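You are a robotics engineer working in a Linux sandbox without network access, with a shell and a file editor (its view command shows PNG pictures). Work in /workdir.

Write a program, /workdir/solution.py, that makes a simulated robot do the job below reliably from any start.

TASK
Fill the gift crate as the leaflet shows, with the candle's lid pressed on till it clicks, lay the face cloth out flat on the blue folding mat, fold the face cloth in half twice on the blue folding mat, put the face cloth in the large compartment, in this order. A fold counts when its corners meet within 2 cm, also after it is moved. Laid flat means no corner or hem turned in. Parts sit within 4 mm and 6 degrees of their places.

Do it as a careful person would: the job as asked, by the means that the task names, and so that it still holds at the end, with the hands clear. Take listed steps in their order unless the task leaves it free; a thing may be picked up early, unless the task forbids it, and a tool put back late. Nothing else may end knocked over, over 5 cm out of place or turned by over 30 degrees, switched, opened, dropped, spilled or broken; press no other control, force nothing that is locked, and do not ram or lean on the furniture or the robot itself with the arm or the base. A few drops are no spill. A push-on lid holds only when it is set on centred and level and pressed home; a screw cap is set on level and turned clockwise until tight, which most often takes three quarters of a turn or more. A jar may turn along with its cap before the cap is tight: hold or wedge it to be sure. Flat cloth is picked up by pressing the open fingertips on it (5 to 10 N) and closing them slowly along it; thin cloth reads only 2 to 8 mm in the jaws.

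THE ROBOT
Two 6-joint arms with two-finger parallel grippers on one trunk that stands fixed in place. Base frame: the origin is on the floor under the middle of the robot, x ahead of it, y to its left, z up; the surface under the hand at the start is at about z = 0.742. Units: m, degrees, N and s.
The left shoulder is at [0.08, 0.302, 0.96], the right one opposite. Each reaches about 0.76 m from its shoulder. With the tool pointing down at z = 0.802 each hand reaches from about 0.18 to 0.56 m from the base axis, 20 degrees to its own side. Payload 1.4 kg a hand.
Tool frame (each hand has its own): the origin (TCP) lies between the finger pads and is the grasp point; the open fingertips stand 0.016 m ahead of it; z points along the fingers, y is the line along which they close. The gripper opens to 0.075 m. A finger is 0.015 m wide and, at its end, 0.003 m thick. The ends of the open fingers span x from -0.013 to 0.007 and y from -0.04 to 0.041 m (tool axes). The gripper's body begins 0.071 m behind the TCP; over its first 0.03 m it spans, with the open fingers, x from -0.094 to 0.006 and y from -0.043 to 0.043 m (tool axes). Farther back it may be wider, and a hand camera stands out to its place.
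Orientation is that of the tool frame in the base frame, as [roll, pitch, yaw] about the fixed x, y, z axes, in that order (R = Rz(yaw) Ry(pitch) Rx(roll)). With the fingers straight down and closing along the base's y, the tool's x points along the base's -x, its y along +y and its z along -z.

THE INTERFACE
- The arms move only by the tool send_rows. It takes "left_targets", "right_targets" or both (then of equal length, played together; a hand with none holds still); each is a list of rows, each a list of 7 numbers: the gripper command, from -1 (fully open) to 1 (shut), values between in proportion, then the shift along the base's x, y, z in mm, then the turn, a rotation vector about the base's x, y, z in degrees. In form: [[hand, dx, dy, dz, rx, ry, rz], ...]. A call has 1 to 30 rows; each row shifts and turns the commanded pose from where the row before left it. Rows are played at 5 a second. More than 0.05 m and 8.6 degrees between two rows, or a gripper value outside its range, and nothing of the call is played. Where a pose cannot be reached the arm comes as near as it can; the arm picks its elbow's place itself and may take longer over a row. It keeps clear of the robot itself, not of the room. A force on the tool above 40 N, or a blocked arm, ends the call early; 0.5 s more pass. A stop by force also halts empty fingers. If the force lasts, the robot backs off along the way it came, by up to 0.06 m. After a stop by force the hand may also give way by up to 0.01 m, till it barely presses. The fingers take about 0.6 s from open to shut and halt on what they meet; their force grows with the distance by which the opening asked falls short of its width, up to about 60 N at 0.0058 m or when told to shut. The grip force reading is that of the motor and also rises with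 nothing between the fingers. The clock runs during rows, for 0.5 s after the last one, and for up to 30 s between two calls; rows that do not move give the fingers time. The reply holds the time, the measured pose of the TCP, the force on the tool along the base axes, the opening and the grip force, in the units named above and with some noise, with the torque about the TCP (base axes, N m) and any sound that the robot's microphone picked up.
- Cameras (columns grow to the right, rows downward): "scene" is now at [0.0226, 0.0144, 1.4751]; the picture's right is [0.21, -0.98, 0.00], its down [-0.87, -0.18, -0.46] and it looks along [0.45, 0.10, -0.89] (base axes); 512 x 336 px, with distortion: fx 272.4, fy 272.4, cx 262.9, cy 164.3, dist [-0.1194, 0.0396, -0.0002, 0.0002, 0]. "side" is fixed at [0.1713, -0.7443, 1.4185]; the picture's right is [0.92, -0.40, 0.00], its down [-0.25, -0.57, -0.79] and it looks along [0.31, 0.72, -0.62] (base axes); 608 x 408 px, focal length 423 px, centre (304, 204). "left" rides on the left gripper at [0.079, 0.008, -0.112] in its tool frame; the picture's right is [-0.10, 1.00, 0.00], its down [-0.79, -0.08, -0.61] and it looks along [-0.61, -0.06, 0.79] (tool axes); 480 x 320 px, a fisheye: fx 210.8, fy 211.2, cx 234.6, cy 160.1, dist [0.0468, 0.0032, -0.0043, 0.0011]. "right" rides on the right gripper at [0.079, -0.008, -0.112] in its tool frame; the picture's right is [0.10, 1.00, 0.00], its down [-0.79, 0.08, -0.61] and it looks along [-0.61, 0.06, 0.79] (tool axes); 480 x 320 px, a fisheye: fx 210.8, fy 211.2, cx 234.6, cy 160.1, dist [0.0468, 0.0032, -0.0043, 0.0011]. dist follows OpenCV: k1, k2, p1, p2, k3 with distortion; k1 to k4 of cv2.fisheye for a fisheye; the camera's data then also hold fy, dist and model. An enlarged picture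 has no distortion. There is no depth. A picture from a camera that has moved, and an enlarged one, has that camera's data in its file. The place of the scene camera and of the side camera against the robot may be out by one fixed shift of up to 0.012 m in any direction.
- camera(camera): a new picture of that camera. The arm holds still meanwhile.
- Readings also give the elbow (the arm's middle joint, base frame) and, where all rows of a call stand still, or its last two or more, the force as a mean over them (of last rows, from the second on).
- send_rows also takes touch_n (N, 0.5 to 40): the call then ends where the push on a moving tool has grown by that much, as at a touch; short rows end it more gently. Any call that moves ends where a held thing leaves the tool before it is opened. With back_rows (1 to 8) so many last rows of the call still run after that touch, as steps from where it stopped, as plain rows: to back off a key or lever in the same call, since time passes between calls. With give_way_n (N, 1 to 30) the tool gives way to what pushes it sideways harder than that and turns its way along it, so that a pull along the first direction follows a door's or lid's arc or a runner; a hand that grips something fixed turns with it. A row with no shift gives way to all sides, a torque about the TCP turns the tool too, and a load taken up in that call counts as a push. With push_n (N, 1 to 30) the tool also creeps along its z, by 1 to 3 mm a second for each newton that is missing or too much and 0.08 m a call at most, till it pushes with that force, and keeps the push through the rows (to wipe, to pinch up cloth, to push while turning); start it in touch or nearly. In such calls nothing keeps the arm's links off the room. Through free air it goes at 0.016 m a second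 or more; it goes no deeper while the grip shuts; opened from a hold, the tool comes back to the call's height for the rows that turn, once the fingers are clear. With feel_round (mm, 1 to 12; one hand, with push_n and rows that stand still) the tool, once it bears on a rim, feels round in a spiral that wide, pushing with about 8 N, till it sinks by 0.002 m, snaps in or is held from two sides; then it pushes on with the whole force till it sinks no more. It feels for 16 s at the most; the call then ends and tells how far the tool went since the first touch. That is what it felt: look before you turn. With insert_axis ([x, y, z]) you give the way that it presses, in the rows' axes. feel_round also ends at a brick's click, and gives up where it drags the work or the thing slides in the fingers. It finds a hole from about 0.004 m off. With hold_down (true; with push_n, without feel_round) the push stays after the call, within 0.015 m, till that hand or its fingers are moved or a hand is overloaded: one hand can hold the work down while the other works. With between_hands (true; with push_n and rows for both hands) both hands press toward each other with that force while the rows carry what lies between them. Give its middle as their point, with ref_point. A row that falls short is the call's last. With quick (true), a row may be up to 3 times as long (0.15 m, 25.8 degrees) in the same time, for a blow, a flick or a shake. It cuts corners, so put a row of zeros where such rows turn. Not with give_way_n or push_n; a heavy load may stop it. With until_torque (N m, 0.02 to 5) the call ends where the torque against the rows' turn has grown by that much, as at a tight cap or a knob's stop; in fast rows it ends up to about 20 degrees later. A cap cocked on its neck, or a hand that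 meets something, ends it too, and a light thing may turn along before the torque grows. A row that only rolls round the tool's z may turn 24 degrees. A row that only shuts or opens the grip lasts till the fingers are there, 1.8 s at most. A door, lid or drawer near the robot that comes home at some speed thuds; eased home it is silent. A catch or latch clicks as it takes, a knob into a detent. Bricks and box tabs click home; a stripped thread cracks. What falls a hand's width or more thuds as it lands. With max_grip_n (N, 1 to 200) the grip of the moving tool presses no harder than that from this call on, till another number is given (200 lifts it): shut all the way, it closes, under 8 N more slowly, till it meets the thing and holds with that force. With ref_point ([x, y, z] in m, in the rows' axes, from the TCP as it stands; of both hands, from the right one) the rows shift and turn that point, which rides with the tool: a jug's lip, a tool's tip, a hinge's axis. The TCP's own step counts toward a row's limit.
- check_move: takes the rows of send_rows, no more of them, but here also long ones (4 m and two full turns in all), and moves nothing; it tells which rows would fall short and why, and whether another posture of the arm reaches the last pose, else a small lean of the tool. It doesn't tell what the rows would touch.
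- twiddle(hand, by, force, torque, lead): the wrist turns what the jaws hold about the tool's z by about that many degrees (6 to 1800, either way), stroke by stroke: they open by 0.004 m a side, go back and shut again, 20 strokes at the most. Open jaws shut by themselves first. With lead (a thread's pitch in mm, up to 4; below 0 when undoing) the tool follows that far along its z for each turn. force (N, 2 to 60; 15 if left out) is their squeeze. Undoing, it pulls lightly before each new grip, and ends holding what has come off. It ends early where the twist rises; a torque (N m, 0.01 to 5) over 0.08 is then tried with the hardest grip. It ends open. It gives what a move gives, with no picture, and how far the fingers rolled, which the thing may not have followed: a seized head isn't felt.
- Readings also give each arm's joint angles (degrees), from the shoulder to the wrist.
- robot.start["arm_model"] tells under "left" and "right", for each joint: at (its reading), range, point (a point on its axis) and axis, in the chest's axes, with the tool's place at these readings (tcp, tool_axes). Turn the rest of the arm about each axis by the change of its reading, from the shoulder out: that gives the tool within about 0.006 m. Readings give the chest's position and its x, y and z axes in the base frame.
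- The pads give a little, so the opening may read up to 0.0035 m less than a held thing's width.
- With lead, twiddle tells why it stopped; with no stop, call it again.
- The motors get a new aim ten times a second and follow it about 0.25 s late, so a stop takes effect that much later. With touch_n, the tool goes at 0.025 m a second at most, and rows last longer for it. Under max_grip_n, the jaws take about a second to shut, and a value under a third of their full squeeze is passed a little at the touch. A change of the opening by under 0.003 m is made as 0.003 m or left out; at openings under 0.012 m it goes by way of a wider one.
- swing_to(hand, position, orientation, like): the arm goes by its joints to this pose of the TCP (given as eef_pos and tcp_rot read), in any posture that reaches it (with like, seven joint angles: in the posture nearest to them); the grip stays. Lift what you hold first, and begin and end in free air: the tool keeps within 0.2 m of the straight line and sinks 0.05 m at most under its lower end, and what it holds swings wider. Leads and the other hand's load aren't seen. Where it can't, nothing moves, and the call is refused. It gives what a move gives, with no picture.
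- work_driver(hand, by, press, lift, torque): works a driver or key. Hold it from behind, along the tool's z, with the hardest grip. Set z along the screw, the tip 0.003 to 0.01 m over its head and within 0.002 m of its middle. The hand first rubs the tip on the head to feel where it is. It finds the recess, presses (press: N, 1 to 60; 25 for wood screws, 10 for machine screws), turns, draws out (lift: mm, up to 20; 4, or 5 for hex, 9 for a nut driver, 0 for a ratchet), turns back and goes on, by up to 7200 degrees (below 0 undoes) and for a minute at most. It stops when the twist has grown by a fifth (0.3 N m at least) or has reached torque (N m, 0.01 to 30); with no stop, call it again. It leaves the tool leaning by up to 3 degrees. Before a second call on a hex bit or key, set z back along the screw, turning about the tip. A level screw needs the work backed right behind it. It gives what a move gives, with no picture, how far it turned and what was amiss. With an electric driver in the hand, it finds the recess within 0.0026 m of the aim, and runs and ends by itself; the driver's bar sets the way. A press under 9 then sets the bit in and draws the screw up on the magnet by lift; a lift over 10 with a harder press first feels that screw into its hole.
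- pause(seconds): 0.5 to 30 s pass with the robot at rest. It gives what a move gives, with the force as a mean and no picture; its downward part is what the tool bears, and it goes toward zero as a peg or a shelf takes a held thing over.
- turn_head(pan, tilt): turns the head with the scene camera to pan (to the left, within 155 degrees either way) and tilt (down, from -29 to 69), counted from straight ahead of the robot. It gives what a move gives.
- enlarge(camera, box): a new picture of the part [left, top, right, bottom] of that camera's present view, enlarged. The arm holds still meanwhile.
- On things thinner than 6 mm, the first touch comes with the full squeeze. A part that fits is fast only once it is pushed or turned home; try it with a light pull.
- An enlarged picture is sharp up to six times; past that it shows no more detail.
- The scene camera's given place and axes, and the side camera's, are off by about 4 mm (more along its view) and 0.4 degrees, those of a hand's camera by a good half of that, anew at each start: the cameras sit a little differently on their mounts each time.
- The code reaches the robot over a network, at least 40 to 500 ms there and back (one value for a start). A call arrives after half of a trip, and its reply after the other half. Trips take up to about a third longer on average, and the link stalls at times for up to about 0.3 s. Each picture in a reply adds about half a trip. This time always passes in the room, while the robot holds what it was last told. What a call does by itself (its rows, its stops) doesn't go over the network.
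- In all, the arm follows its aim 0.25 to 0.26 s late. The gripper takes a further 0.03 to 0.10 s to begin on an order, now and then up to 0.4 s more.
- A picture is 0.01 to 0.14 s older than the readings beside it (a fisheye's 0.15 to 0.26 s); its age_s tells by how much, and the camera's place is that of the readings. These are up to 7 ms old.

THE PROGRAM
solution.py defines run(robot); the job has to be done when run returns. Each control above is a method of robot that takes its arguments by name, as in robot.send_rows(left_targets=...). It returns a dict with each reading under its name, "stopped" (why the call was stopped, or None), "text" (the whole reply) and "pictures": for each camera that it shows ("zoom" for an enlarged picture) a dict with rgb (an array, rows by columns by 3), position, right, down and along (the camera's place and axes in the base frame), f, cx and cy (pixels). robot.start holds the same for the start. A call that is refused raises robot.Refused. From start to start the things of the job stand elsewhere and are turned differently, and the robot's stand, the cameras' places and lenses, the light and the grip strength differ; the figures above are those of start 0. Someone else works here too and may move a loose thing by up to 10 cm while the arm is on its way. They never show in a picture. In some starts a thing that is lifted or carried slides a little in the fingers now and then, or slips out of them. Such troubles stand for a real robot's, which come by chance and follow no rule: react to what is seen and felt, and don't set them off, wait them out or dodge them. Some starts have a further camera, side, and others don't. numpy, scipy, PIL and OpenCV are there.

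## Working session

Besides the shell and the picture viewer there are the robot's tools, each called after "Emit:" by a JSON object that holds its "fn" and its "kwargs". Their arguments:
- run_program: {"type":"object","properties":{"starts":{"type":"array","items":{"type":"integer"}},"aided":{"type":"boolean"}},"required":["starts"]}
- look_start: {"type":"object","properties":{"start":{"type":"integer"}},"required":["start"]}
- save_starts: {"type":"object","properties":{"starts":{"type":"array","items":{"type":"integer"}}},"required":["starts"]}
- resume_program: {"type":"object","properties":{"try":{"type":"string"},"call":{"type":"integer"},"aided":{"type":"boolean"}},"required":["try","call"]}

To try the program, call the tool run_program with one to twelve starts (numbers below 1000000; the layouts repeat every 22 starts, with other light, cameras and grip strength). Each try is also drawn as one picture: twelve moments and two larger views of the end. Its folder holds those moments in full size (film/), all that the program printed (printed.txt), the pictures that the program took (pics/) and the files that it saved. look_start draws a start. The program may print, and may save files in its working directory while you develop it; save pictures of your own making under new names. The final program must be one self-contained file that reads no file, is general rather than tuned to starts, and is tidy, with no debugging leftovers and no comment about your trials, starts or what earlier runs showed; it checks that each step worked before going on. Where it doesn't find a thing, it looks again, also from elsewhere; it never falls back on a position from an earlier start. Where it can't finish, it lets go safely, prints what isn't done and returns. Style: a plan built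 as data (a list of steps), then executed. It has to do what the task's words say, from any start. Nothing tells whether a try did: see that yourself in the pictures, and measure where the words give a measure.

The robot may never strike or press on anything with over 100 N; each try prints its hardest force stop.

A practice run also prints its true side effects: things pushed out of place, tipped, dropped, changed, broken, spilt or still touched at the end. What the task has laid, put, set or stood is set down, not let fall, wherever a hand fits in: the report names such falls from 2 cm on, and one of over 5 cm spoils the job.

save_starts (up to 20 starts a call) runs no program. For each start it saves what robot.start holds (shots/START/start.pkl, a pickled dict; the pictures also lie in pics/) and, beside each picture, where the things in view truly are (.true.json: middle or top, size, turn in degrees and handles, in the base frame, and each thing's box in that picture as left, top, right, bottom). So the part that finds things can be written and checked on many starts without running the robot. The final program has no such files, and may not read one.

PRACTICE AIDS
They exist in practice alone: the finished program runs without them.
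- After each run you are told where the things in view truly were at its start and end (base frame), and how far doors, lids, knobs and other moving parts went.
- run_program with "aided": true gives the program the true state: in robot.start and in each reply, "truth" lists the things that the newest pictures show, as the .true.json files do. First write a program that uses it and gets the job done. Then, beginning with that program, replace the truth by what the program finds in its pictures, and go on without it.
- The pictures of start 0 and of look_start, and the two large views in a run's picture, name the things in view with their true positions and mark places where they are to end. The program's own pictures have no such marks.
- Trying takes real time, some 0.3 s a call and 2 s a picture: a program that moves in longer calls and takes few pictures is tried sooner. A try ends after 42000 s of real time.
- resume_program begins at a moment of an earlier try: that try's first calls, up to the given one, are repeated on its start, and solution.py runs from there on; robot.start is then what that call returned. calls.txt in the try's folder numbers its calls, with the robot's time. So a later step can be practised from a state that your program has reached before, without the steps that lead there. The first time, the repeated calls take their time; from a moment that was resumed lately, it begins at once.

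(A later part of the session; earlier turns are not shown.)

Emit:
{"fn": "run_program", "kwargs": {"starts": [1012,1013,1014,1015,1016,1017,1018,1021,1023,1025,1031,1032]}}

```text
start 1012: the program ran to its end; ended at 591 s after 398 calls; force stops 0; side effects: none; picture: runs/032_start1012/film.png
truly, at the start (base frame, m): crate divider middle [0.47, -0.42, 0.771], turned -6.0 degrees; cork insert middle [0.565, -0.241, 0.753], turned -93.0 degrees; shower gel bottle middle [0.505, 0.464, 0.781], turned 76.0 degrees; lotion bottle middle [0.594, 0.139, 0.781], turned 96.0 degrees; lip balm stick middle [0.532, 0.416, 0.774], turned -127.0 degrees; bath salts jar middle [0.447, 0.369, 0.771], turned -123.0 degrees; travel candle middle [0.525, 0.34, 0.762], turned -117.0 degrees; candle lid middle [0.573, 0.076, 0.746], turned -23.0 degrees; face cloth middle [0.268, 0.43, 0.761], its own corners [[0.309, 0.496, 0.746], [0.219, 0.451, 0.743], [0.213, 0.299, 0.743], [0.375, 0.462, 0.745]], 34% lying open; blue folding mat top [0.38, 0.065, 0.742], turned -90.0 degrees; large compartment top [0.345, -0.23, 0.745], turned -90.0 degrees; gift crate middle [0.38, -0.23, 0.763], turned -90.0 degrees
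truly, at the end (base frame, m): crate divider middle [0.446, -0.233, 0.772], turned 90.0 degrees; cork insert middle [0.486, -0.233, 0.759], turned -90.0 degrees; shower gel bottle middle [0.487, -0.158, 0.799], turned 19.0 degrees; lotion bottle middle [0.487, -0.193, 0.799], turned 36.0 degrees; lip balm stick middle [0.486, -0.225, 0.792], turned 113.0 degrees; bath salts jar middle [0.486, -0.257, 0.789], turned -150.0 degrees; travel candle middle [0.486, -0.301, 0.78], turned 163.0 degrees; candle lid middle [0.486, -0.301, 0.801], turned -13.0 degrees; face cloth middle [0.331, -0.24, 0.759], its own corners [[0.304, -0.147, 0.752], [0.298, -0.161, 0.749], [0.3, -0.159, 0.769], [0.302, -0.154, 0.759]], 26% lying open; blue folding mat top [0.38, 0.065, 0.742], turned -90.0 degrees; large compartment top [0.346, -0.232, 0.745], turned -90.0 degrees; divider holder middle [0.47, -0.42, 0.748], turned -6.0 degrees; gift crate middle [0.381, -0.232, 0.763], turned -90.0 degrees
shower gel: a hand was stopped on its way: stopped in row 11 (right hand): the held thing left the tool; the commanded pose is now the measured one
bath salts: the bath salts is no longer where it was
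All steps are done.

start 1013: the program ran to its end; ended at 514 s after 314 calls; force stops 0; side effects: none; picture: runs/032_start1013/film.png
truly, at the start (base frame, m): crate divider middle [0.518, -0.563, 0.771], turned -19.0 degrees; cork insert middle [0.735, -0.475, 0.753], turned -21.0 degrees; shower gel bottle middle [0.674, 0.194, 0.781], turned 164.0 degrees; lotion bottle middle [0.609, 0.199, 0.781], turned 159.0 degrees; lip balm stick middle [0.59, 0.278, 0.774], turned 96.0 degrees; bath salts jar middle [0.764, 0.165, 0.771], turned 20.0 degrees; travel candle middle [0.686, -0.052, 0.762], turned -70.0 degrees; candle lid middle [0.553, 0.367, 0.746], turned -74.0 degrees; face cloth middle [0.386, 0.28, 0.762], its own corners [[0.428, 0.344, 0.748], [0.336, 0.302, 0.743], [0.338, 0.146, 0.743], [0.487, 0.314, 0.745]], 33% lying open; blue folding mat top [0.48, -0.085, 0.742], turned -90.0 degrees; large compartment top [0.445, -0.38, 0.745], turned -90.0 degrees; gift crate middle [0.48, -0.38, 0.763], turned -90.0 degrees
truly, at the end (base frame, m): crate divider middle [0.546, -0.379, 0.772], turned -90.0 degrees; cork insert middle [0.585, -0.378, 0.759], turned -89.0 degrees; shower gel bottle middle [0.584, -0.303, 0.799], turned 95.0 degrees; lotion bottle middle [0.585, -0.338, 0.799], turned 90.0 degrees; lip balm stick middle [0.584, -0.369, 0.792], turned 7.0 degrees; bath salts jar middle [0.586, -0.402, 0.789], turned -59.0 degrees; travel candle middle [0.586, -0.446, 0.78], turned -108.0 degrees; candle lid middle [0.586, -0.446, 0.801], turned 150.0 degrees; face cloth middle [0.44, -0.379, 0.758], its own corners [[0.387, -0.304, 0.749], [0.382, -0.313, 0.77], [0.392, -0.301, 0.759], [0.392, -0.3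, 0.752]], 27% lying open; blue folding mat top [0.48, -0.085, 0.742], turned -90.0 degrees; large compartment top [0.446, -0.379, 0.745], turned -90.0 degrees; gift crate middle [0.481, -0.379, 0.763], turned -90.0 degrees; divider holder middle [0.518, -0.563, 0.748], turned -19.0 degrees; yellow ribbon spool middle [0.386, 0.845, 0.77], turned -90.0 degrees; purple ribbon spool middle [0.438, 0.845, 0.77], turned -90.0 degrees
All steps are done.

start 1014: the program ran to its end; ended at 1184 s after 741 calls; force stops 0; side effects: none; picture: runs/032_start1014/film.png
truly, at the start (base frame, m): crate divider middle [0.449, -0.425, 0.771], turned 16.0 degrees; cork insert middle [0.763, -0.239, 0.753], turned -32.0 degrees; shower gel bottle middle [0.683, 0.18, 0.781], turned -94.0 degrees; lotion bottle middle [0.539, 0.352, 0.781], turned -173.0 degrees; lip balm stick middle [0.556, 0.415, 0.774], turned 67.0 degrees; bath salts jar middle [0.701, 0.359, 0.771], turned -90.0 degrees; travel candle middle [0.635, 0.474, 0.762], turned -21.0 degrees; candle lid middle [0.501, 0.478, 0.746], turned -23.0 degrees; face cloth middle [0.382, 0.375, 0.761], its own corners [[0.411, 0.445, 0.748], [0.327, 0.389, 0.743], [0.354, 0.234, 0.745], [0.475, 0.428, 0.744]], 33% lying open; blue folding mat top [0.48, 0.065, 0.742], turned -90.0 degrees; large compartment top [0.445, -0.23, 0.745], turned -90.0 degrees; gift crate middle [0.48, -0.23, 0.763], turned -90.0 degrees
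truly, at the end (base frame, m): crate divider middle [0.545, -0.231, 0.772], turned 90.0 degrees; cork insert middle [0.379, 0.017, 0.755], turned 0.0 degrees; shower gel bottle middle [0.683, 0.18, 0.781], turned -94.0 degrees; lotion bottle middle [0.539, 0.352, 0.781], turned -173.0 degrees; lip balm stick middle [0.556, 0.415, 0.774], turned 67.0 degrees; bath salts jar middle [0.701, 0.359, 0.771], turned -90.0 degrees; travel candle middle [0.635, 0.474, 0.762], turned -21.0 degrees; candle lid middle [0.501, 0.478, 0.746], turned -23.0 degrees; face cloth middle [0.382, 0.375, 0.761], its own corners [[0.411, 0.445, 0.748], [0.327, 0.389, 0.743], [0.354, 0.234, 0.745], [0.475, 0.428, 0.744]], 33% lying open; blue folding mat top [0.48, 0.065, 0.742], turned -90.0 degrees; large compartment top [0.445, -0.23, 0.745], turned -90.0 degrees; divider holder middle [0.449, -0.426, 0.748], turned 16.0 degrees; gift crate middle [0.48, -0.23, 0.763], turned -90.0 degrees
: there is no way to take the insert as it lies
insert: there is no way to take the insert as it lies
insert: there is no way to take the insert as it lies
insert: there is no way to take the insert as it lies
insert: there is no way to take the insert as it lies
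insert: there is no way to take the insert as it lies
insert: there is no way to take the insert as it lies
insert: there is no way to take the insert as it lies
insert: there is no way to take the insert as it lies
insert: there is no way to take the insert as it lies
insert: there is no way to take the insert as it lies
insert: there is no way to take the insert as it lies
insert: there is no way to take the insert as it lies
insert: there is no way to take the insert as it lies
insert: there is no way to take the insert as it lies
Could not lay the cork insert behind the divider: there is no way to take the insert as it lies
insert: there is no way to take the insert as it lies
insert: there is no way to take the insert as it lies
insert: there is no way to take the insert as it lies
insert: there is no way to take the insert as it lies
insert: there is no way to take the insert as it lies
insert: there is no way to take the insert as it lies
insert: there is no way to take the insert as it lies
insert: there is no way to take the insert as it lies
insert: there is no way to take the insert as it lies
insert: there is no way to take the insert as it lies
insert: there is no way to take the insert as it lies
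insert: there is no way to take the insert as it lies
insert: there is no way to take the insert as it lies
insert: there is no way to take the insert as it lies
insert: there is no way to take the insert as it lies
insert: there is no way to take the insert as it lies
insert: there is no way to take the insert as it lies
insert: there is no way to take the insert as it lies
insert: there is no way to take the insert as it lies
insert: there is no way to take the insert as it lies
Could not lay the cork insert behind the divider: there is no way to take the insert as it lies
Not done: lay the cork insert behind the divider; find the gifts again; stand the lip balm in its hole; stand the lotion in its hole; stand the shower gel in its hole; stand the candle in its hole; stand the bath salts in its hole; press the lid on the candle till it clicks; lay the face cloth out flat on the mat; fold the face cloth in half; fold the face cloth in half again; put the face cloth in the large compartment

start 1015: the program ran to its end; ended at 567 s after 343 calls; force stops 0; side effects: none; picture: runs/032_start1015/film.png
truly, at the start (base frame, m): crate divider middle [0.36, -0.335, 0.771], turned 7.0 degrees; cork insert middle [0.632, -0.236, 0.753], turned -86.0 degrees; shower gel bottle middle [0.53, 0.546, 0.781], turned -115.0 degrees; lotion bottle middle [0.652, 0.186, 0.781], turned -167.0 degrees; lip balm stick middle [0.662, 0.047, 0.774], turned 157.0 degrees; bath salts jar middle [0.465, 0.551, 0.771], turned 179.0 degrees; travel candle middle [0.49, 0.371, 0.762], turned -37.0 degrees; candle lid middle [0.644, 0.48, 0.746], turned -135.0 degrees; face cloth middle [0.331, 0.354, 0.763], its own corners [[0.355, 0.427, 0.743], [0.283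, 0.362, 0.743], [0.308, 0.214, 0.745], [0.428, 0.409, 0.745]], 33% lying open; blue folding mat top [0.43, 0.115, 0.742], turned -90.0 degrees; large compartment top [0.395, -0.18, 0.745], turned -90.0 degrees; divider holder middle [0.36, -0.335, 0.748], turned 7.0 degrees; gift crate middle [0.43, -0.18, 0.763], turned -90.0 degrees
truly, at the end (base frame, m): crate divider middle [0.496, -0.182, 0.772], turned 90.0 degrees; cork insert middle [0.536, -0.181, 0.759], turned -90.0 degrees; shower gel bottle middle [0.537, -0.107, 0.799], turned 155.0 degrees; lotion bottle middle [0.537, -0.142, 0.799], turned 133.0 degrees; lip balm stick middle [0.536, -0.172, 0.792], turned -178.0 degrees; bath salts jar middle [0.536, -0.205, 0.789], turned 109.0 degrees; travel candle middle [0.536, -0.249, 0.78], turned -137.0 degrees; candle lid middle [0.536, -0.249, 0.801], turned 172.0 degrees; face cloth middle [0.391, -0.189, 0.759], its own corners [[0.353, -0.108, 0.749], [0.35, -0.108, 0.761], [0.36, -0.106, 0.759], [0.361, -0.105, 0.752]], 26% lying open; blue folding mat top [0.43, 0.115, 0.742], turned -90.0 degrees; large compartment top [0.396, -0.181, 0.745], turned -90.0 degrees; divider holder middle [0.36, -0.336, 0.748], turned 8.0 degrees; gift crate middle [0.431, -0.181, 0.763], turned -90.0 degrees
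lip balm: a hand was stopped on its way: stopped in row 11 (left hand): the held thing left the tool; the commanded pose is now the measured one
All steps are done.

start 1016: the program ran to its end; ended at 843 s after 480 calls; force stops 0; side effects: none; picture: runs/032_start1016/film.png
truly, at the start (base frame, m): crate divider middle [0.415, -0.34, 0.771], turned 13.0 degrees; cork insert middle [0.642, -0.291, 0.753], turned 92.0 degrees; shower gel bottle middle [0.642, 0.187, 0.781], turned -109.0 degrees; lotion bottle middle [0.687, 0.447, 0.781], turned 56.0 degrees; lip balm stick middle [0.506, 0.582, 0.774], turned 130.0 degrees; bath salts jar middle [0.635, 0.273, 0.771], turned 27.0 degrees; travel candle middle [0.491, 0.372, 0.762], turned 54.0 degrees; candle lid middle [0.652, 0.387, 0.746], turned 9.0 degrees; face cloth middle [0.321, 0.353, 0.763], its own corners [[0.355, 0.423, 0.743], [0.277, 0.366, 0.743], [0.286, 0.217, 0.745], [0.427, 0.383, 0.745]], 32% lying open; blue folding mat top [0.43, 0.115, 0.742], turned -90.0 degrees; large compartment top [0.395, -0.18, 0.745], turned -90.0 degrees; gift crate middle [0.43, -0.18, 0.763], turned -90.0 degrees; divider holder middle [0.415, -0.34, 0.748], turned 13.0 degrees
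truly, at the end (base frame, m): crate divider middle [0.495, -0.18, 0.772], turned 90.0 degrees; cork insert middle [0.535, -0.179, 0.759], turned -90.0 degrees; shower gel bottle middle [0.536, -0.105, 0.799], turned -81.0 degrees; lotion bottle middle [0.536, -0.139, 0.799], turned -25.0 degrees; lip balm stick middle [0.536, -0.169, 0.792], turned -136.0 degrees; bath salts jar middle [0.536, -0.203, 0.789], turned -13.0 degrees; travel candle middle [0.536, -0.246, 0.78], turned -46.0 degrees; candle lid middle [0.536, -0.246, 0.801], turned -30.0 degrees; face cloth middle [0.387, -0.181, 0.758], its own corners [[0.342, -0.101, 0.749], [0.338, -0.108, 0.763], [0.357, -0.096, 0.763], [0.349, -0.098, 0.753]], 27% lying open; blue folding mat top [0.43, 0.115, 0.742], turned -90.0 degrees; large compartment top [0.395, -0.18, 0.745], turned -90.0 degrees; divider holder middle [0.415, -0.342, 0.748], turned 14.0 degrees; gift crate middle [0.43, -0.18, 0.763], turned -90.0 degrees
insert: the insert did not go in
lip balm: a hand was stopped on its way: stopped in row 7 (right hand): the held thing left the tool; the commanded pose is now the measured one
lip balm: the lip balm is no longer where it was
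shower gel: a hand was stopped on its way: stopped in row 8 (left hand): the held thing left the tool; the commanded pose is now the measured one
All steps are done.

start 1017: the program ran to its end; ended at 685 s after 339 calls; force stops 0; side effects: none; picture: runs/032_start1017/film.png
truly, at the start (base frame, m): crate divider middle [0.431, -0.557, 0.771], turned 18.0 degrees; cork insert middle [0.651, -0.485, 0.753], turned 31.0 degrees; shower gel bottle middle [0.52, 0.181, 0.781], turned -59.0 degrees; lotion bottle middle [0.526, 0.246, 0.781], turned 22.0 degrees; lip balm stick middle [0.532, 0.124, 0.774], turned 76.0 degrees; bath salts jar middle [0.586, 0.14, 0.771], turned -144.0 degrees; travel candle middle [0.46, 0.131, 0.762], turned -120.0 degrees; candle lid middle [0.451, 0.233, 0.746], turned -2.0 degrees; face cloth middle [0.263, 0.195, 0.761], its own corners [[0.291, 0.268, 0.747], [0.21, 0.211, 0.743], [0.222, 0.062, 0.745], [0.36, 0.241, 0.745]], 33% lying open; blue folding mat top [0.38, -0.085, 0.742], turned -90.0 degrees; large compartment top [0.345, -0.38, 0.745], turned -90.0 degrees; gift crate middle [0.38, -0.38, 0.763], turned -90.0 degrees
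truly, at the end (base frame, m): crate divider middle [0.446, -0.377, 0.772], turned -90.0 degrees; cork insert middle [0.484, -0.377, 0.759], turned -89.0 degrees; shower gel bottle middle [0.483, -0.302, 0.799], turned -147.0 degrees; lotion bottle middle [0.484, -0.338, 0.799], turned -66.0 degrees; lip balm stick middle [0.485, -0.368, 0.792], turned 28.0 degrees; bath salts jar middle [0.484, -0.401, 0.789], turned -163.0 degrees; travel candle middle [0.486, -0.445, 0.78], turned 171.0 degrees; candle lid middle [0.486, -0.445, 0.801], turned -151.0 degrees; face cloth middle [0.345, -0.378, 0.759], its own corners [[0.307, -0.306, 0.749], [0.284, -0.311, 0.764], [0.292, -0.3, 0.755], [0.301, -0.305, 0.754]], 27% lying open; blue folding mat top [0.38, -0.085, 0.742], turned -90.0 degrees; large compartment top [0.346, -0.379, 0.745], turned -90.0 degrees; gift crate middle [0.381, -0.378, 0.763], turned -90.0 degrees; divider holder middle [0.432, -0.558, 0.748], turned 18.0 degrees; yellow ribbon spool middle [0.286, 0.845, 0.77], turned -90.0 degrees; purple ribbon spool middle [0.338, 0.845, 0.77], turned -90.0 degrees; red ribbon spool middle [0.39, 0.845, 0.77], turned -90.0 degrees
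insert: the insert is no longer where it was
insert: the insert has shifted too far in the jaws
All steps are done.

start 1018: the program ran to its end; ended at 562 s after 358 calls; force stops 0; side effects: none; picture: runs/032_start1018/film.png
truly, at the start (base frame, m): crate divider middle [0.491, -0.414, 0.771], turned -17.0 degrees; cork insert middle [0.766, -0.209, 0.753], turned -171.0 degrees; shower gel bottle middle [0.643, 0.303, 0.781], turned -177.0 degrees; lotion bottle middle [0.716, 0.438, 0.781], turned -16.0 degrees; lip balm stick middle [0.533, 0.373, 0.774], turned -174.0 degrees; bath salts jar middle [0.697, 0.184, 0.771], turned -45.0 degrees; travel candle middle [0.556, 0.29, 0.762], turned -104.0 degrees; candle lid middle [0.702, 0.284, 0.746], turned -54.0 degrees; face cloth middle [0.365, 0.35, 0.763], its own corners [[0.411, 0.401, 0.743], [0.32, 0.369, 0.743], [0.309, 0.222, 0.743], [0.469, 0.378, 0.744]], 31% lying open; blue folding mat top [0.48, 0.065, 0.742], turned -90.0 degrees; large compartment top [0.445, -0.23, 0.745], turned -90.0 degrees; gift crate middle [0.48, -0.23, 0.763], turned -90.0 degrees
truly, at the end (base frame, m): crate divider middle [0.545, -0.23, 0.772], turned 90.0 degrees; cork insert middle [0.585, -0.229, 0.759], turned -90.0 degrees; shower gel bottle middle [0.586, -0.154, 0.799], turned -9.0 degrees; lotion bottle middle [0.586, -0.189, 0.799], turned -106.0 degrees; lip balm stick middle [0.586, -0.221, 0.792], turned 98.0 degrees; bath salts jar middle [0.586, -0.254, 0.789], turned -115.0 degrees; travel candle middle [0.586, -0.297, 0.78], turned 167.0 degrees; candle lid middle [0.586, -0.297, 0.801], turned -91.0 degrees; face cloth middle [0.432, -0.228, 0.758],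 its own corners [[0.382, -0.149, 0.749], [0.385, -0.156, 0.765], [0.389, -0.147, 0.756], [0.397, -0.145, 0.754]], 26% lying open; blue folding mat top [0.48, 0.065, 0.742], turned -90.0 degrees; large compartment top [0.445, -0.23, 0.745], turned -90.0 degrees; divider holder middle [0.491, -0.414, 0.748], turned -17.0 degrees; gift crate middle [0.48, -0.23, 0.763], turned -90.0 degrees
shower gel: a hand was stopped on its way: stopped in row 5 (right hand): the held thing left the tool; the commanded pose is now the measured one
All steps are done.

start 1021: the program ran to its end; ended at 647 s after 400 calls; force stops 0; side effects: none; picture: runs/032_start1021/film.png
truly, at the start (base frame, m): crate divider middle [0.441, -0.428, 0.771], turned 5.0 degrees; cork insert middle [0.747, -0.381, 0.753], turned -156.0 degrees; shower gel bottle middle [0.566, 0.204, 0.781], turned -168.0 degrees; lotion bottle middle [0.656, 0.24, 0.781], turned 2.0 degrees; lip balm stick middle [0.513, 0.265, 0.774], turned 69.0 degrees; bath salts jar middle [0.589, 0.319, 0.771], turned -40.0 degrees; travel candle middle [0.424, 0.47, 0.762], turned 136.0 degrees; candle lid middle [0.688, 0.123, 0.746], turned -75.0 degrees; face cloth middle [0.386, 0.272, 0.761], its own corners [[0.414, 0.344, 0.748], [0.332, 0.286, 0.743], [0.359, 0.132, 0.745], [0.481, 0.324, 0.745]], 34% lying open; blue folding mat top [0.48, 0.015, 0.742], turned -90.0 degrees; large compartment top [0.445, -0.28, 0.745], turned -90.0 degrees; gift crate middle [0.48, -0.28, 0.763], turned -90.0 degrees; divider holder middle [0.441, -0.428, 0.748], turned 5.0 degrees
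truly, at the end (base frame, m): crate divider middle [0.547, -0.283, 0.772], turned 90.0 degrees; cork insert middle [0.586, -0.282, 0.759], turned -90.0 degrees; shower gel bottle middle [0.587, -0.208, 0.799], turned 133.0 degrees; lotion bottle middle [0.587, -0.244, 0.799], turned -69.0 degrees; lip balm stick middle [0.587, -0.274, 0.792], turned -10.0 degrees; bath salts jar middle [0.586, -0.308, 0.789], turned -120.0 degrees; travel candle middle [0.586, -0.35, 0.78], turned 27.0 degrees; candle lid middle [0.586, -0.35, 0.801], turned -77.0 degrees; face cloth middle [0.441, -0.281, 0.759], its own corners [[0.393, -0.208, 0.749], [0.382, -0.215, 0.77], [0.385, -0.211, 0.761], [0.396, -0.197, 0.751]], 27% lying open; blue folding mat top [0.48, 0.015, 0.742], turned -90.0 degrees; large compartment top [0.446, -0.282, 0.745], turned -90.0 degrees; divider holder middle [0.441, -0.427, 0.748], turned 5.0 degrees; gift crate middle [0.481, -0.282, 0.763], turned -90.0 degrees
lid: the lid is no longer where it was
All steps are done.

start 1023: the program ran to its end; ended at 995 s after 530 calls; force stops 0; side effects: none; picture: runs/032_start1023/film.png
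truly, at the start (base frame, m): crate divider middle [0.389, -0.351, 0.771], turned -16.0 degrees; cork insert middle [0.607, -0.3, 0.753], turned -108.0 degrees; shower gel bottle middle [0.416, 0.379, 0.781], turned -177.0 degrees; lotion bottle middle [0.516, 0.439, 0.781], turned -166.0 degrees; lip balm stick middle [0.634, 0.148, 0.774], turned 74.0 degrees; bath salts jar middle [0.549, 0.366, 0.771], turned 94.0 degrees; travel candle middle [0.607, 0.088, 0.762], turned -170.0 degrees; candle lid middle [0.392, 0.579, 0.746], turned -100.0 degrees; face cloth middle [0.287, 0.366, 0.76], its own corners [[0.31, 0.438, 0.744], [0.231, 0.379, 0.743], [0.264, 0.222, 0.745], [0.383, 0.428, 0.744]], 35% lying open; blue folding mat top [0.38, 0.115, 0.742], turned -90.0 degrees; large compartment top [0.345, -0.18, 0.745], turned -90.0 degrees; gift crate middle [0.38, -0.18, 0.763], turned -90.0 degrees; divider holder middle [0.389, -0.351, 0.748], turned -16.0 degrees
truly, at the end (base frame, m): crate divider middle [0.451, -0.185, 0.772], turned 89.0 degrees; cork insert middle [0.488, -0.186, 0.768], turned -91.0 degrees; shower gel bottle middle [0.511, -0.111, 0.804], turned 112.0 degrees; lotion bottle middle [0.512, -0.154, 0.805], turned 89.0 degrees; lip balm stick middle [0.505, -0.181, 0.798], turned 29.0 degrees; bath salts jar middle [0.5, -0.211, 0.795], turned 47.0 degrees; travel candle middle [0.495, -0.254, 0.787], turned 155.0 degrees; candle lid middle [0.504, -0.255, 0.806], turned -170.0 degrees; face cloth middle [0.342, -0.196, 0.761], its own corners [[0.33, -0.118, 0.749], [0.32, -0.112, 0.765], [0.323, -0.108, 0.755], [0.326, -0.107, 0.749]], 26% lying open; blue folding mat top [0.38, 0.115, 0.742], turned -90.0 degrees; large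 compartment top [0.351, -0.182, 0.745], turned -91.0 degrees; divider holder middle [0.389, -0.351, 0.748], turned -16.0 degrees; gift crate middle [0.386, -0.183, 0.763], turned -91.0 degrees
lip balm: a hand was stopped on its way: stopped in row 11 (left hand): the held thing left the tool; the commanded pose is now the measured one
shower gel: a hand was stopped on its way: stopped in row 8 (left hand): the held thing left the tool; the commanded pose is now the measured one
Could not fold the face cloth in half again: the corners of the face cloth do not meet
face cloth: the jaws did not get the layers that they should
face cloth: the jaws did not get the layers that they should
All steps are done.

start 1025: the program ran to its end; ended at 672 s after 429 calls; force stops 0; side effects: none; picture: runs/032_start1025/film.png
truly, at the start (base frame, m): crate divider middle [0.524, -0.565, 0.771], turned -5.0 degrees; cork insert middle [0.786, -0.465, 0.753], turned -167.0 degrees; shower gel bottle middle [0.522, 0.387, 0.781], turned -131.0 degrees; lotion bottle middle [0.713, 0.278, 0.781], turned 52.0 degrees; lip balm stick middle [0.703, 0.21, 0.774], turned 68.0 degrees; bath salts jar middle [0.656, 0.131, 0.771], turned -142.0 degrees; travel candle middle [0.592, 0.277, 0.762], turned -68.0 degrees; candle lid middle [0.719, -0.077, 0.746], turned -7.0 degrees; face cloth middle [0.48, 0.156, 0.761], its own corners [[0.507, 0.229, 0.747], [0.427, 0.169, 0.743], [0.452, 0.016, 0.745], [0.577, 0.206, 0.747]], 34% lying open; blue folding mat top [0.53, -0.085, 0.742], turned -90.0 degrees; large compartment top [0.495, -0.38, 0.745], turned -90.0 degrees; gift crate middle [0.53, -0.38, 0.763], turned -90.0 degrees
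truly, at the end (base frame, m): crate divider middle [0.552, -0.385, 0.772], turned 88.0 degrees; cork insert middle [0.592, -0.386, 0.759], turned -92.0 degrees; shower gel bottle middle [0.594, -0.312, 0.799], turned 138.0 degrees; lotion bottle middle [0.594, -0.347, 0.799], turned -51.0 degrees; lip balm stick middle [0.593, -0.378, 0.792], turned -12.0 degrees; bath salts jar middle [0.592, -0.41, 0.789], turned 175.0 degrees; travel candle middle [0.591, -0.454, 0.78], turned -165.0 degrees; candle lid middle [0.591, -0.454, 0.801], turned 20.0 degrees; face cloth middle [0.448, -0.377, 0.758], its own corners [[0.398, -0.302, 0.749], [0.394, -0.311, 0.772], [0.397, -0.298, 0.759], [0.4, -0.301, 0.754]], 26% lying open; blue folding mat top [0.53, -0.085, 0.742], turned -90.0 degrees; large compartment top [0.452, -0.382, 0.745], turned -92.0 degrees; gift crate middle [0.487, -0.383, 0.763], turned -92.0 degrees; divider holder middle [0.524, -0.565, 0.748], turned -4.0 degrees
divider: a hand was stopped on its way: stopped in row 6 (right hand): the held thing left the tool; the commanded pose is now the measured one
candle: a hand was stopped on its way: stopped in row 5 (right hand): the held thing left the tool; the commanded pose is now the measured one
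All steps are done.

start 1031: the program ran to its end; ended at 919 s after 509 calls; force stops 0; side effects: none; picture: runs/032_start1031/film.png
truly, at the start (base frame, m): crate divider middle [0.456, -0.486, 0.771], turned -16.0 degrees; cork insert middle [0.679, -0.195, 0.753], turned 92.0 degrees; shower gel bottle middle [0.435, 0.373, 0.781], turned 166.0 degrees; lotion bottle middle [0.525, 0.217, 0.781], turned -53.0 degrees; lip balm stick middle [0.693, 0.071, 0.774], turned 62.0 degrees; bath salts jar middle [0.588, 0.201, 0.771], turned 71.0 degrees; travel candle middle [0.684, 0.227, 0.762], turned 90.0 degrees; candle lid middle [0.783, 0.232, 0.746], turned 122.0 degrees; face cloth middle [0.372, 0.24, 0.761], its own corners [[0.408, 0.311, 0.743], [0.322, 0.257, 0.743], [0.328, 0.104, 0.745], [0.475, 0.279, 0.745]], 34% lying open; blue folding mat top [0.48, -0.035, 0.742], turned -90.0 degrees; large compartment top [0.445, -0.33, 0.745], turned -90.0 degrees; gift crate middle [0.48, -0.33, 0.763], turned -90.0 degrees; divider holder middle [0.456, -0.486, 0.748], turned -16.0 degrees
truly, at the end (base frame, m): crate divider middle [0.55, -0.312, 0.772], turned -87.0 degrees; cork insert middle [0.59, -0.31, 0.759], turned -87.0 degrees; shower gel bottle middle [0.587, -0.235, 0.799], turned 78.0 degrees; lotion bottle middle [0.588, -0.271, 0.799], turned -120.0 degrees; lip balm stick middle [0.59, -0.302, 0.792], turned 7.0 degrees; bath salts jar middle [0.591, -0.335, 0.789], turned 4.0 degrees; travel candle middle [0.594, -0.377, 0.78], turned 3.0 degrees; candle lid middle [0.594, -0.377, 0.801], turned 22.0 degrees; face cloth middle [0.453, -0.321, 0.758], its own corners [[0.391, -0.257, 0.749], [0.383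, -0.264, 0.766], [0.389, -0.253, 0.759], [0.394, -0.254, 0.754]], 27% lying open; blue folding mat top [0.48, -0.035, 0.742], turned -90.0 degrees; large compartment top [0.45, -0.317, 0.745], turned -87.0 degrees; divider holder middle [0.456, -0.485, 0.748], turned -16.0 degrees; gift crate middle [0.485, -0.316, 0.763], turned -87.0 degrees; yellow ribbon spool middle [0.386, 0.895, 0.77], turned -90.0 degrees
divider: the divider did not go in
insert: a hand was stopped on its way: stopped in row 7 (right hand): the held thing left the tool; the commanded pose is now the measured one
All steps are done.

start 1032: the program ran to its end; ended at 672 s after 371 calls; force stops 0; side effects: none; picture: runs/032_start1032/film.png
truly, at the start (base frame, m): crate divider middle [0.392, -0.374, 0.771], turned -21.0 degrees; cork insert middle [0.617, -0.142, 0.753], turned -93.0 degrees; shower gel bottle middle [0.521, 0.357, 0.781], turned -173.0 degrees; lotion bottle middle [0.573, 0.482, 0.781], turned 116.0 degrees; lip balm stick middle [0.754, 0.431, 0.774], turned 150.0 degrees; bath salts jar middle [0.48, 0.448, 0.771], turned 104.0 degrees; travel candle middle [0.619, 0.313, 0.762], turned 176.0 degrees; candle lid middle [0.606, 0.416, 0.746], turned -136.0 degrees; face cloth middle [0.343, 0.455, 0.762], its own corners [[0.386, 0.506, 0.743], [0.294, 0.478, 0.743], [0.286, 0.324, 0.743], [0.449, 0.489, 0.744]], 33% lying open; blue folding mat top [0.43, 0.115, 0.742], turned -90.0 degrees; large compartment top [0.395, -0.18, 0.745], turned -90.0 degrees; gift crate middle [0.43, -0.18, 0.763], turned -90.0 degrees; divider holder middle [0.392, -0.374, 0.748], turned -21.0 degrees
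truly, at the end (base frame, m): crate divider middle [0.496, -0.182, 0.772], turned 90.0 degrees; cork insert middle [0.535, -0.181, 0.759], turned -90.0 degrees; shower gel bottle middle [0.536, -0.106, 0.799], turned -123.0 degrees; lotion bottle middle [0.536, -0.142, 0.799], turned 26.0 degrees; lip balm stick middle [0.536, -0.172, 0.792], turned 60.0 degrees; bath salts jar middle [0.536, -0.205, 0.789], turned 45.0 degrees; travel candle middle [0.536, -0.249, 0.78], turned 85.0 degrees; candle lid middle [0.536, -0.249, 0.801], turned -177.0 degrees; face cloth middle [0.386, -0.184, 0.758], its own corners [[0.355, -0.101, 0.749], [0.351, -0.103, 0.766], [0.365, -0.097, 0.757], [0.364, -0.098, 0.749]], 26% lying open; blue folding mat top [0.43, 0.115, 0.742], turned -90.0 degrees; large compartment top [0.395, -0.181, 0.745], turned -90.0 degrees; divider holder middle [0.392, -0.374, 0.748], turned -21.0 degrees; gift crate middle [0.43, -0.181, 0.763], turned -90.0 degrees
shower gel: a hand was stopped on its way: stopped in row 5 (right hand): the held thing left the tool; the commanded pose is now the measured one
All steps are done.
```

```bash
cd /workdir; cp solution.py dev/fallback_032.py
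ls runs/032_start1023 runs/032_start1023/film; ls runs/032_start1023/pics | tail -150 | grep png | tr '\n' ' '; sed -n 1,5p runs/032_start1023/calls.txt | cut -c1-300; head -c 1500 runs/032_start1014/printed.txt
```

```text
runs/032_start1023:
calls.txt
film
film.png
pics
printed.txt
solution.py

runs/032_start1023/film:
00_0s.png
01_50s.png
02_86s.png
03_149s.png
04_236s.png
05_333s.png
06_513s.png
07_595s.png
08_694s.png
09_782s.png
10_894s.png
11_995s.png
359_scene.png 360_zoom.png 362_left.png 363_right.png 368_left.png 369_right.png 376_zoom.png 377_scene.png 378_zoom.png 380_left.png 385_left.png 390_zoom.png 391_scene.png 392_zoom.png 394_zoom.png 395_scene.png 396_zoom.png 398_left.png 399_right.png 412_zoom.png 413_scene.png 414_zoom.png 416_left.png 424_zoom.png 425_scene.png 426_zoom.png 428_left.png 440_zoom.png 442_scene.png 443_zoom.png 445_left.png 454_zoom.png 455_scene.png 456_zoom.png 458_left.png 459_right.png 469_zoom.png 470_scene.png 471_zoom.png 473_left.png 474_right.png 481_zoom.png 482_scene.png 483_zoom.png 485_left.png 486_right.png 498_zoom.png 499_scene.png 500_zoom.png 502_left.png 503_right.png 513_zoom.png 514_scene.png 515_zoom.png 517_left.png 518_right.png 528_zoom.png 529_scene.png 530_zoom.png 532_left.png 533_right.png 538_left.png 539_right.png 545_zoom.png 546_scene.png 547_zoom.png 549_left.png 554_left.png 559_zoom.png 560_scene.png 561_zoom.png 563_right.png 573_zoom.png 574_scene.png 575_zoom.png 1 2.9 s send_rows
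2 4.3 s turn_head
3 4.5 s camera
4 5.0 s enlarge
5 9.0 s send_rows
insert: a hand was stopped on its way: stopped in row 5 (right hand): the held thing left the tool; the commanded pose is now the measured one
insert: there is no way to take the insert as it lies
insert: there is no way to take the insert as it lies
insert: there is no way to take the insert as it lies
insert: there is no way to take the insert as it lies
insert: there is no way to take the insert as it lies
insert: there is no way to take the insert as it lies
insert: there is no way to take the insert as it lies
insert: there is no way to take the insert as it lies
insert: there is no way to take the insert as it lies
insert: there is no way to take the insert as it lies
insert: there is no way to take the insert as it lies
insert: there is no way to take the insert as it lies
insert: there is no way to take the insert as it lies
insert: there is no way to take the insert as it lies
insert: there is no way to take the insert as it lies
insert: there is no way to take the insert as it lies
Could not lay the cork insert behind the divider: there is no way to take the insert as it lies
insert: there is no way to take the insert as it lies
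insert: there is no way to take the insert as it lies
insert: there is no way to take the insert as it lies
insert: there is no way to take the insert as it lies
insert: there is no way to take the insert as it lies
insert: there is no way to take the insert as it lies
insert: there is no way to take the insert as it lies
insert: there is no
```

View /workdir/runs/032_start1023/film.png

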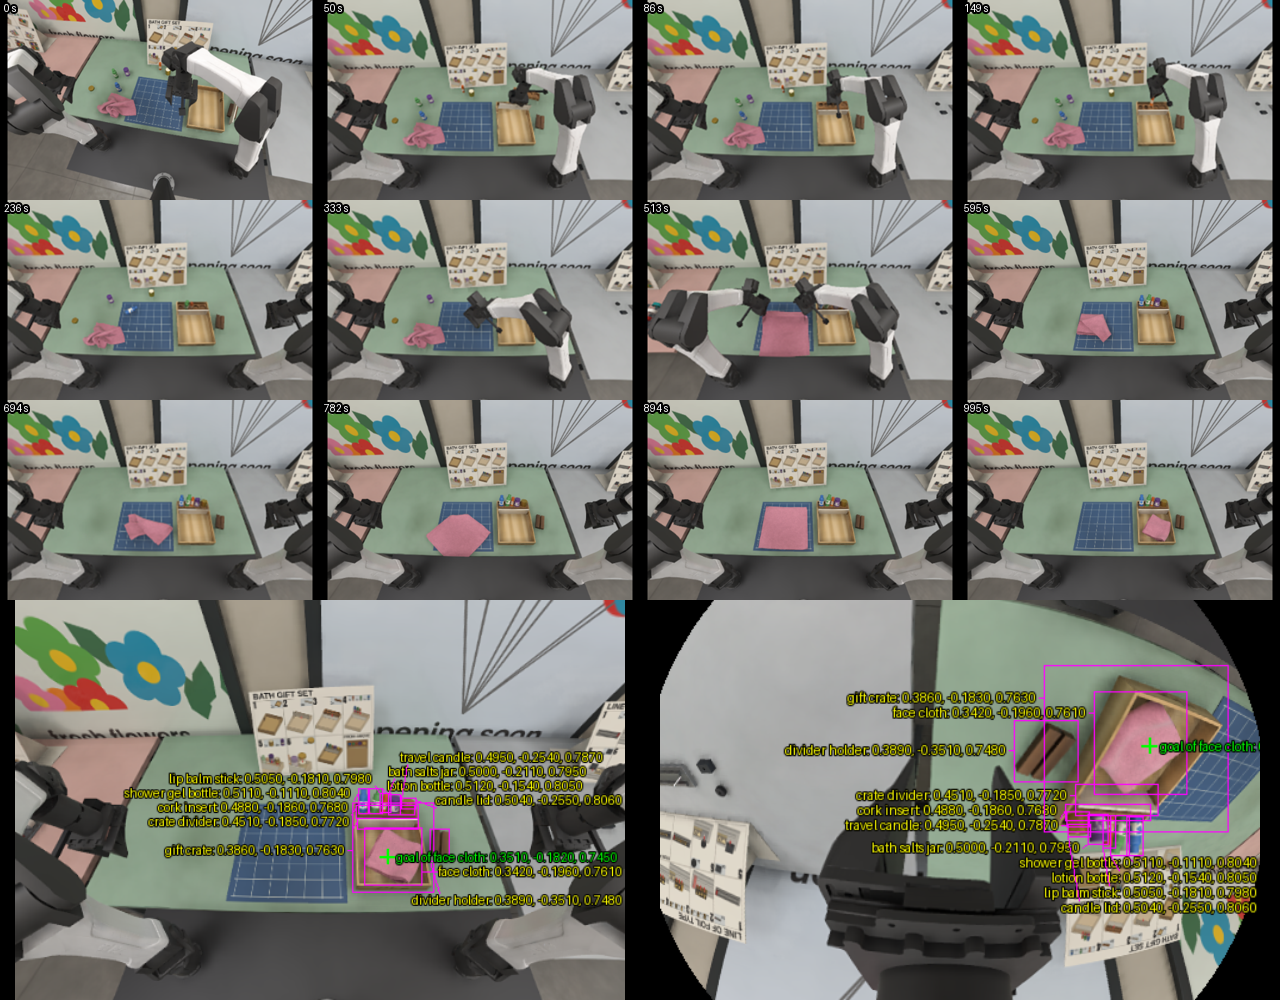

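```bash
cd /workdir; cat dev/mont.py; P=runs/032_start1023/pics; python3 dev/mont.py view/a.png 5 0.42 $P/360_zoom.png $P/376_zoom.png $P/378_zoom.png $P/390_zoom.png $P/392_zoom.png $P/412_zoom.png $P/414_zoom.png $P/424_zoom.png $P/426_zoom.png $P/440_zoom.png $P/443_zoom.png $P/454_zoom.png $P/456_zoom.png $P/469_zoom.png $P/471_zoom.png; sed -n 325,420p runs/032_start1023/calls.txt | tr '\n' ';' | cut -c1-3000
```

```text
import sys
from PIL import Image, ImageDraw
out=sys.argv[1]; cols=int(sys.argv[2]); sc=float(sys.argv[3]); fs=sys.argv[4:]
ims=[Image.open(f).convert('RGB') for f in fs]
ims=[i.resize((int(i.width*sc),int(i.height*sc)),Image.LANCZOS) for i in ims]
w=max(i.width for i in ims);h=max(i.height for i in ims)
M=Image.new('RGB',(w*cols,h*((len(ims)+cols-1)//cols)))
for k,i in enumerate(ims):
    M.paste(i,((k%cols)*w,(k//cols)*h)); ImageDraw.Draw(M).text(((k%cols)*w+2,(k//cols)*h+2),fs[k].split('/')[-1][:-4],fill=(255,0,0))
M.save(out)
325 550.6 s pause;326 550.8 s camera;327 551.2 s camera;328 553.8 s send_rows;329 555.7 s send_rows;330 557.7 s send_rows;331 558.9 s send_rows;332 564.0 s send_rows;333 564.2 s enlarge;334 564.7 s camera;335 565.1 s enlarge;336 572.7 s send_rows;337 573.0 s camera;338 575.5 s send_rows;339 577.7 s send_rows;340 581.1 s send_rows;341 582.3 s pause;342 582.6 s camera;343 585.9 s send_rows;344 587.9 s send_rows;345 589.7 s send_rows;346 591.9 s send_rows;347 592.2 s enlarge;348 592.6 s camera;349 593.0 s enlarge;350 594.5 s pause;351 594.7 s enlarge;352 595.1 s camera;353 595.5 s enlarge;354 603.0 s send_rows;355 603.3 s camera;356 603.7 s camera;357 606.2 s send_rows;358 607.8 s send_rows;359 609.3 s send_rows;360 611.0 s send_rows;361 613.1 s send_rows;362 620.0 s send_rows;363 623.9 s send_rows;364 625.9 s send_rows;365 627.6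 s send_rows;366 628.9 s send_rows;367 633.1 s send_rows;368 633.4 s enlarge;369 633.8 s camera;370 634.2 s enlarge;371 638.8 s send_rows;372 639.1 s camera;373 641.6 s send_rows;374 643.2 s send_rows;375 644.8 s send_rows;376 652.3 s send_rows;377 653.7 s send_rows;378 655.0 s send_rows;379 658.5 s send_rows;380 658.7 s enlarge;381 659.2 s camera;382 659.6 s enlarge;383 665.5 s send_rows;384 665.7 s camera;385 668.2 s send_rows;386 669.8 s send_rows;387 671.4 s send_rows;388 673.0 s send_rows;389 675.2 s send_rows;390 682.0 s send_rows;391 684.9 s send_rows;392 686.9 s send_rows;393 688.5 s send_rows;394 689.6 s send_rows;395 693.7 s send_rows;396 693.9 s enlarge;397 694.4 s camera;398 694.8 s enlarge;399 698.8 s send_rows;400 699.1 s camera;401 701.6 s send_rows;402 703.7 s send_rows;403 710.5 s send_rows;404 713.1 s send_rows;405 715.1 s send_rows;406 716.6 s send_rows;407 717.8 s send_rows;408 721.8 s send_rows;409 722.1 s enlarge;410 722.5 s camera;411 723.0 s enlarge;412 730.9 s send_rows;413 731.1 s camera;414 731.5 s camera;415 734.1 s send_rows;416 735.7 s send_rows;417 737.2 s send_rows;418 739.4 s send_rows;419 745.4 s send_rows;420 747.4 s send_rows;
```

View /workdir/view/a.png

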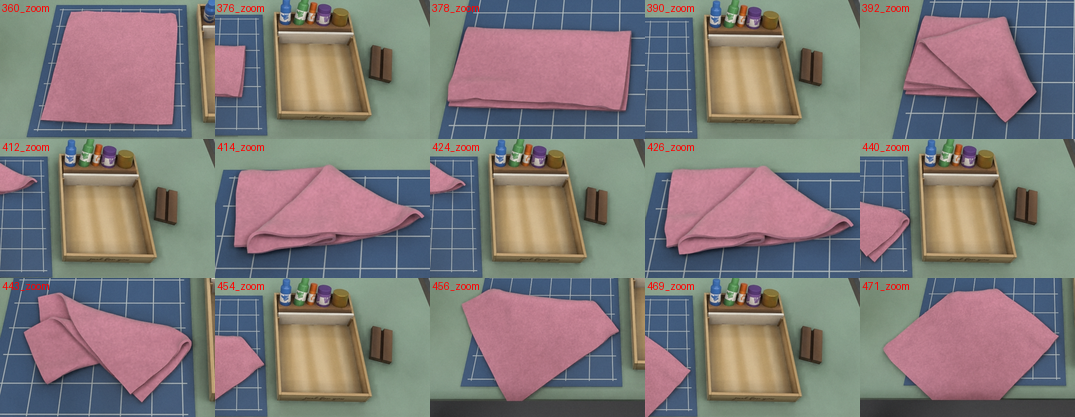

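```bash
cd /workdir; P=runs/032_start1023/pics; ls $P | grep png | awk -F_ '$1>=270 && $1<=386' | tr '\n' ' '; echo; sed -n 255,335p runs/032_start1023/calls.txt | tr '\n' ';'
```

```text
273_zoom.png 274_zoom.png 275_zoom.png 277_zoom.png 282_zoom.png 287_zoom.png 291_zoom.png 294_zoom.png 296_zoom.png 298_zoom.png 302_zoom.png 303_zoom.png 304_zoom.png 306_zoom.png 311_zoom.png 316_zoom.png 320_zoom.png 322_zoom.png 325_zoom.png 327_zoom.png 331_zoom.png 337_zoom.png 338_zoom.png 339_zoom.png 340_zoom.png 341_scene.png 342_zoom.png 344_left.png 346_right.png 358_zoom.png 359_scene.png 360_zoom.png 362_left.png 363_right.png 368_left.png 369_right.png 376_zoom.png 377_scene.png 378_zoom.png 380_left.png 385_left.png 
255 414.6 s enlarge;256 419.3 s send_rows;257 419.5 s enlarge;258 421.2 s send_rows;259 421.4 s enlarge;260 422.9 s send_rows;261 424.1 s send_rows;262 427.4 s send_rows;263 427.6 s enlarge;264 428.0 s enlarge;265 428.5 s enlarge;266 432.1 s send_rows;267 432.3 s enlarge;268 434.5 s send_rows;269 436.0 s send_rows;270 440.9 s send_rows;271 441.2 s enlarge;272 443.2 s send_rows;273 444.4 s send_rows;274 445.5 s send_rows;275 451.6 s send_rows;276 451.9 s enlarge;277 454.0 s send_rows;278 455.6 s send_rows;279 459.9 s send_rows;280 460.1 s enlarge;281 462.1 s send_rows;282 462.4 s enlarge;283 465.8 s send_rows;284 466.0 s enlarge;285 467.6 s send_rows;286 467.9 s enlarge;287 469.2 s send_rows;288 470.6 s send_rows;289 474.1 s send_rows;290 474.4 s enlarge;291 476.5 s send_rows;292 479.7 s send_rows;293 481.1 s send_rows;294 482.0 s swing_to;295 484.8 s send_rows;296 485.1 s enlarge;297 485.5 s enlarge;298 485.9 s enlarge;299 486.4 s enlarge;300 486.9 s camera;301 487.3 s enlarge;302 496.6 s send_rows;303 496.9 s camera;304 498.5 s pause;305 498.8 s camera;306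 501.3 s send_rows;307 502.9 s send_rows;308 504.4 s send_rows;309 506.6 s send_rows;310 513.4 s send_rows;311 515.8 s send_rows;312 518.1 s send_rows;313 520.1 s send_rows;314 521.5 s send_rows;315 525.8 s send_rows;316 526.0 s enlarge;317 526.5 s camera;318 526.9 s enlarge;319 538.5 s send_rows;320 538.8 s camera;321 539.2 s camera;322 541.7 s send_rows;323 543.9 s send_rows;324 549.3 s send_rows;325 550.6 s pause;326 550.8 s camera;327 551.2 s camera;328 553.8 s send_rows;329 555.7 s send_rows;330 557.7 s send_rows;331 558.9 s send_rows;332 564.0 s send_rows;333 564.2 s enlarge;334 564.7 s camera;335 565.1 s enlarge;
```

```bash
cd /workdir; P=runs/032_start1023/pics; python3 dev/mont.py view/a.png 4 0.62 $P/340_zoom.png $P/358_zoom.png $P/363_right.png $P/369_right.png $P/376_zoom.png $P/380_left.png $P/385_left.png $P/575_zoom.png
```

```text
(no output)
```

View /workdir/view/a.png

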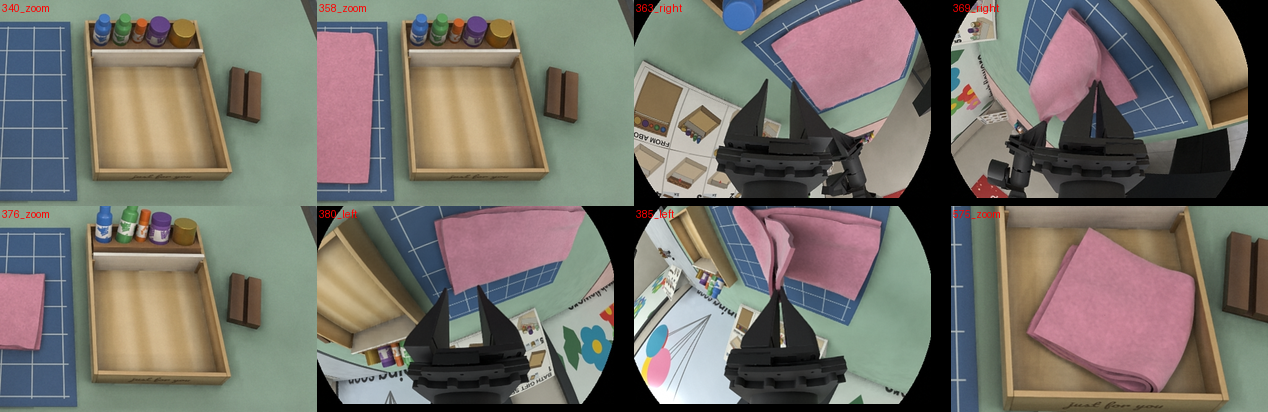

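```bash
cd /workdir
P=runs/032_start1014/pics; ls $P | grep png | awk -F_ '$1>=55 && $1<=130' | tr '\n' ' '; echo; sed -n 55,125p runs/032_start1014/calls.txt | tr '\n' ';'
```

```text
057_right.png 064_zoom.png 066_right.png 072_right.png 079_left.png 084_left.png 090_right.png 101_zoom.png 102_zoom.png 103_zoom.png 104_zoom.png 105_zoom.png 106_zoom.png 107_zoom.png 110_zoom.png 111_zoom.png 112_zoom.png 113_zoom.png 114_zoom.png 115_zoom.png 116_zoom.png 117_zoom.png 120_zoom.png 121_zoom.png 122_zoom.png 123_zoom.png 124_zoom.png 125_zoom.png 126_zoom.png 127_zoom.png 130_zoom.png 
55 78.9 s send_rows;56 79.0 s camera;57 80.9 s send_rows;58 82.4 s send_rows;59 86.9 s send_rows;60 87.0 s camera;61 89.2 s send_rows;62 91.4 s send_rows;63 92.5 s send_rows;64 98.1 s send_rows;65 98.2 s camera;66 100.2 s send_rows;67 102.1 s send_rows;68 105.5 s send_rows;69 105.6 s camera;70 107.4 s send_rows;71 108.5 s send_rows;72 109.5 s send_rows;73 115.2 s send_rows;74 115.3 s camera;75 117.3 s send_rows;76 119.0 s send_rows;77 121.2 s send_rows;78 122.3 s pause;79 123.3 s send_rows;80 124.1 s send_rows;81 124.9 s swing_to;82 128.8 s send_rows;83 128.9 s enlarge;84 129.1 s enlarge;85 129.4 s enlarge;86 129.5 s enlarge;87 129.7 s enlarge;88 131.4 s enlarge;89 133.4 s enlarge;90 143.1 s pause;91 143.2 s enlarge;92 143.4 s enlarge;93 143.7 s enlarge;94 143.9 s enlarge;95 144.1 s enlarge;96 144.2 s enlarge;97 146.1 s enlarge;98 148.2 s enlarge;99 158.0 s pause;100 158.1 s enlarge;101 158.3 s enlarge;102 158.6 s enlarge;103 158.8 s enlarge;104 159.0 s enlarge;105 159.2 s enlarge;106 160.9 s enlarge;107 163.0 s enlarge;108 172.7 s pause;109 172.8 s enlarge;110 173.0 s enlarge;111 173.3 s enlarge;112 173.5 s enlarge;113 173.6 s enlarge;114 173.8 s enlarge;115 175.7 s enlarge;116 177.8 s enlarge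;117 187.6 s pause;118 187.7 s enlarge;119 188.0 s enlarge;120 188.2 s enlarge;121 188.4 s enlarge;122 188.6 s enlarge;123 188.7 s enlarge;124 190.3 s enlarge;125 192.2 s enlarge;
```

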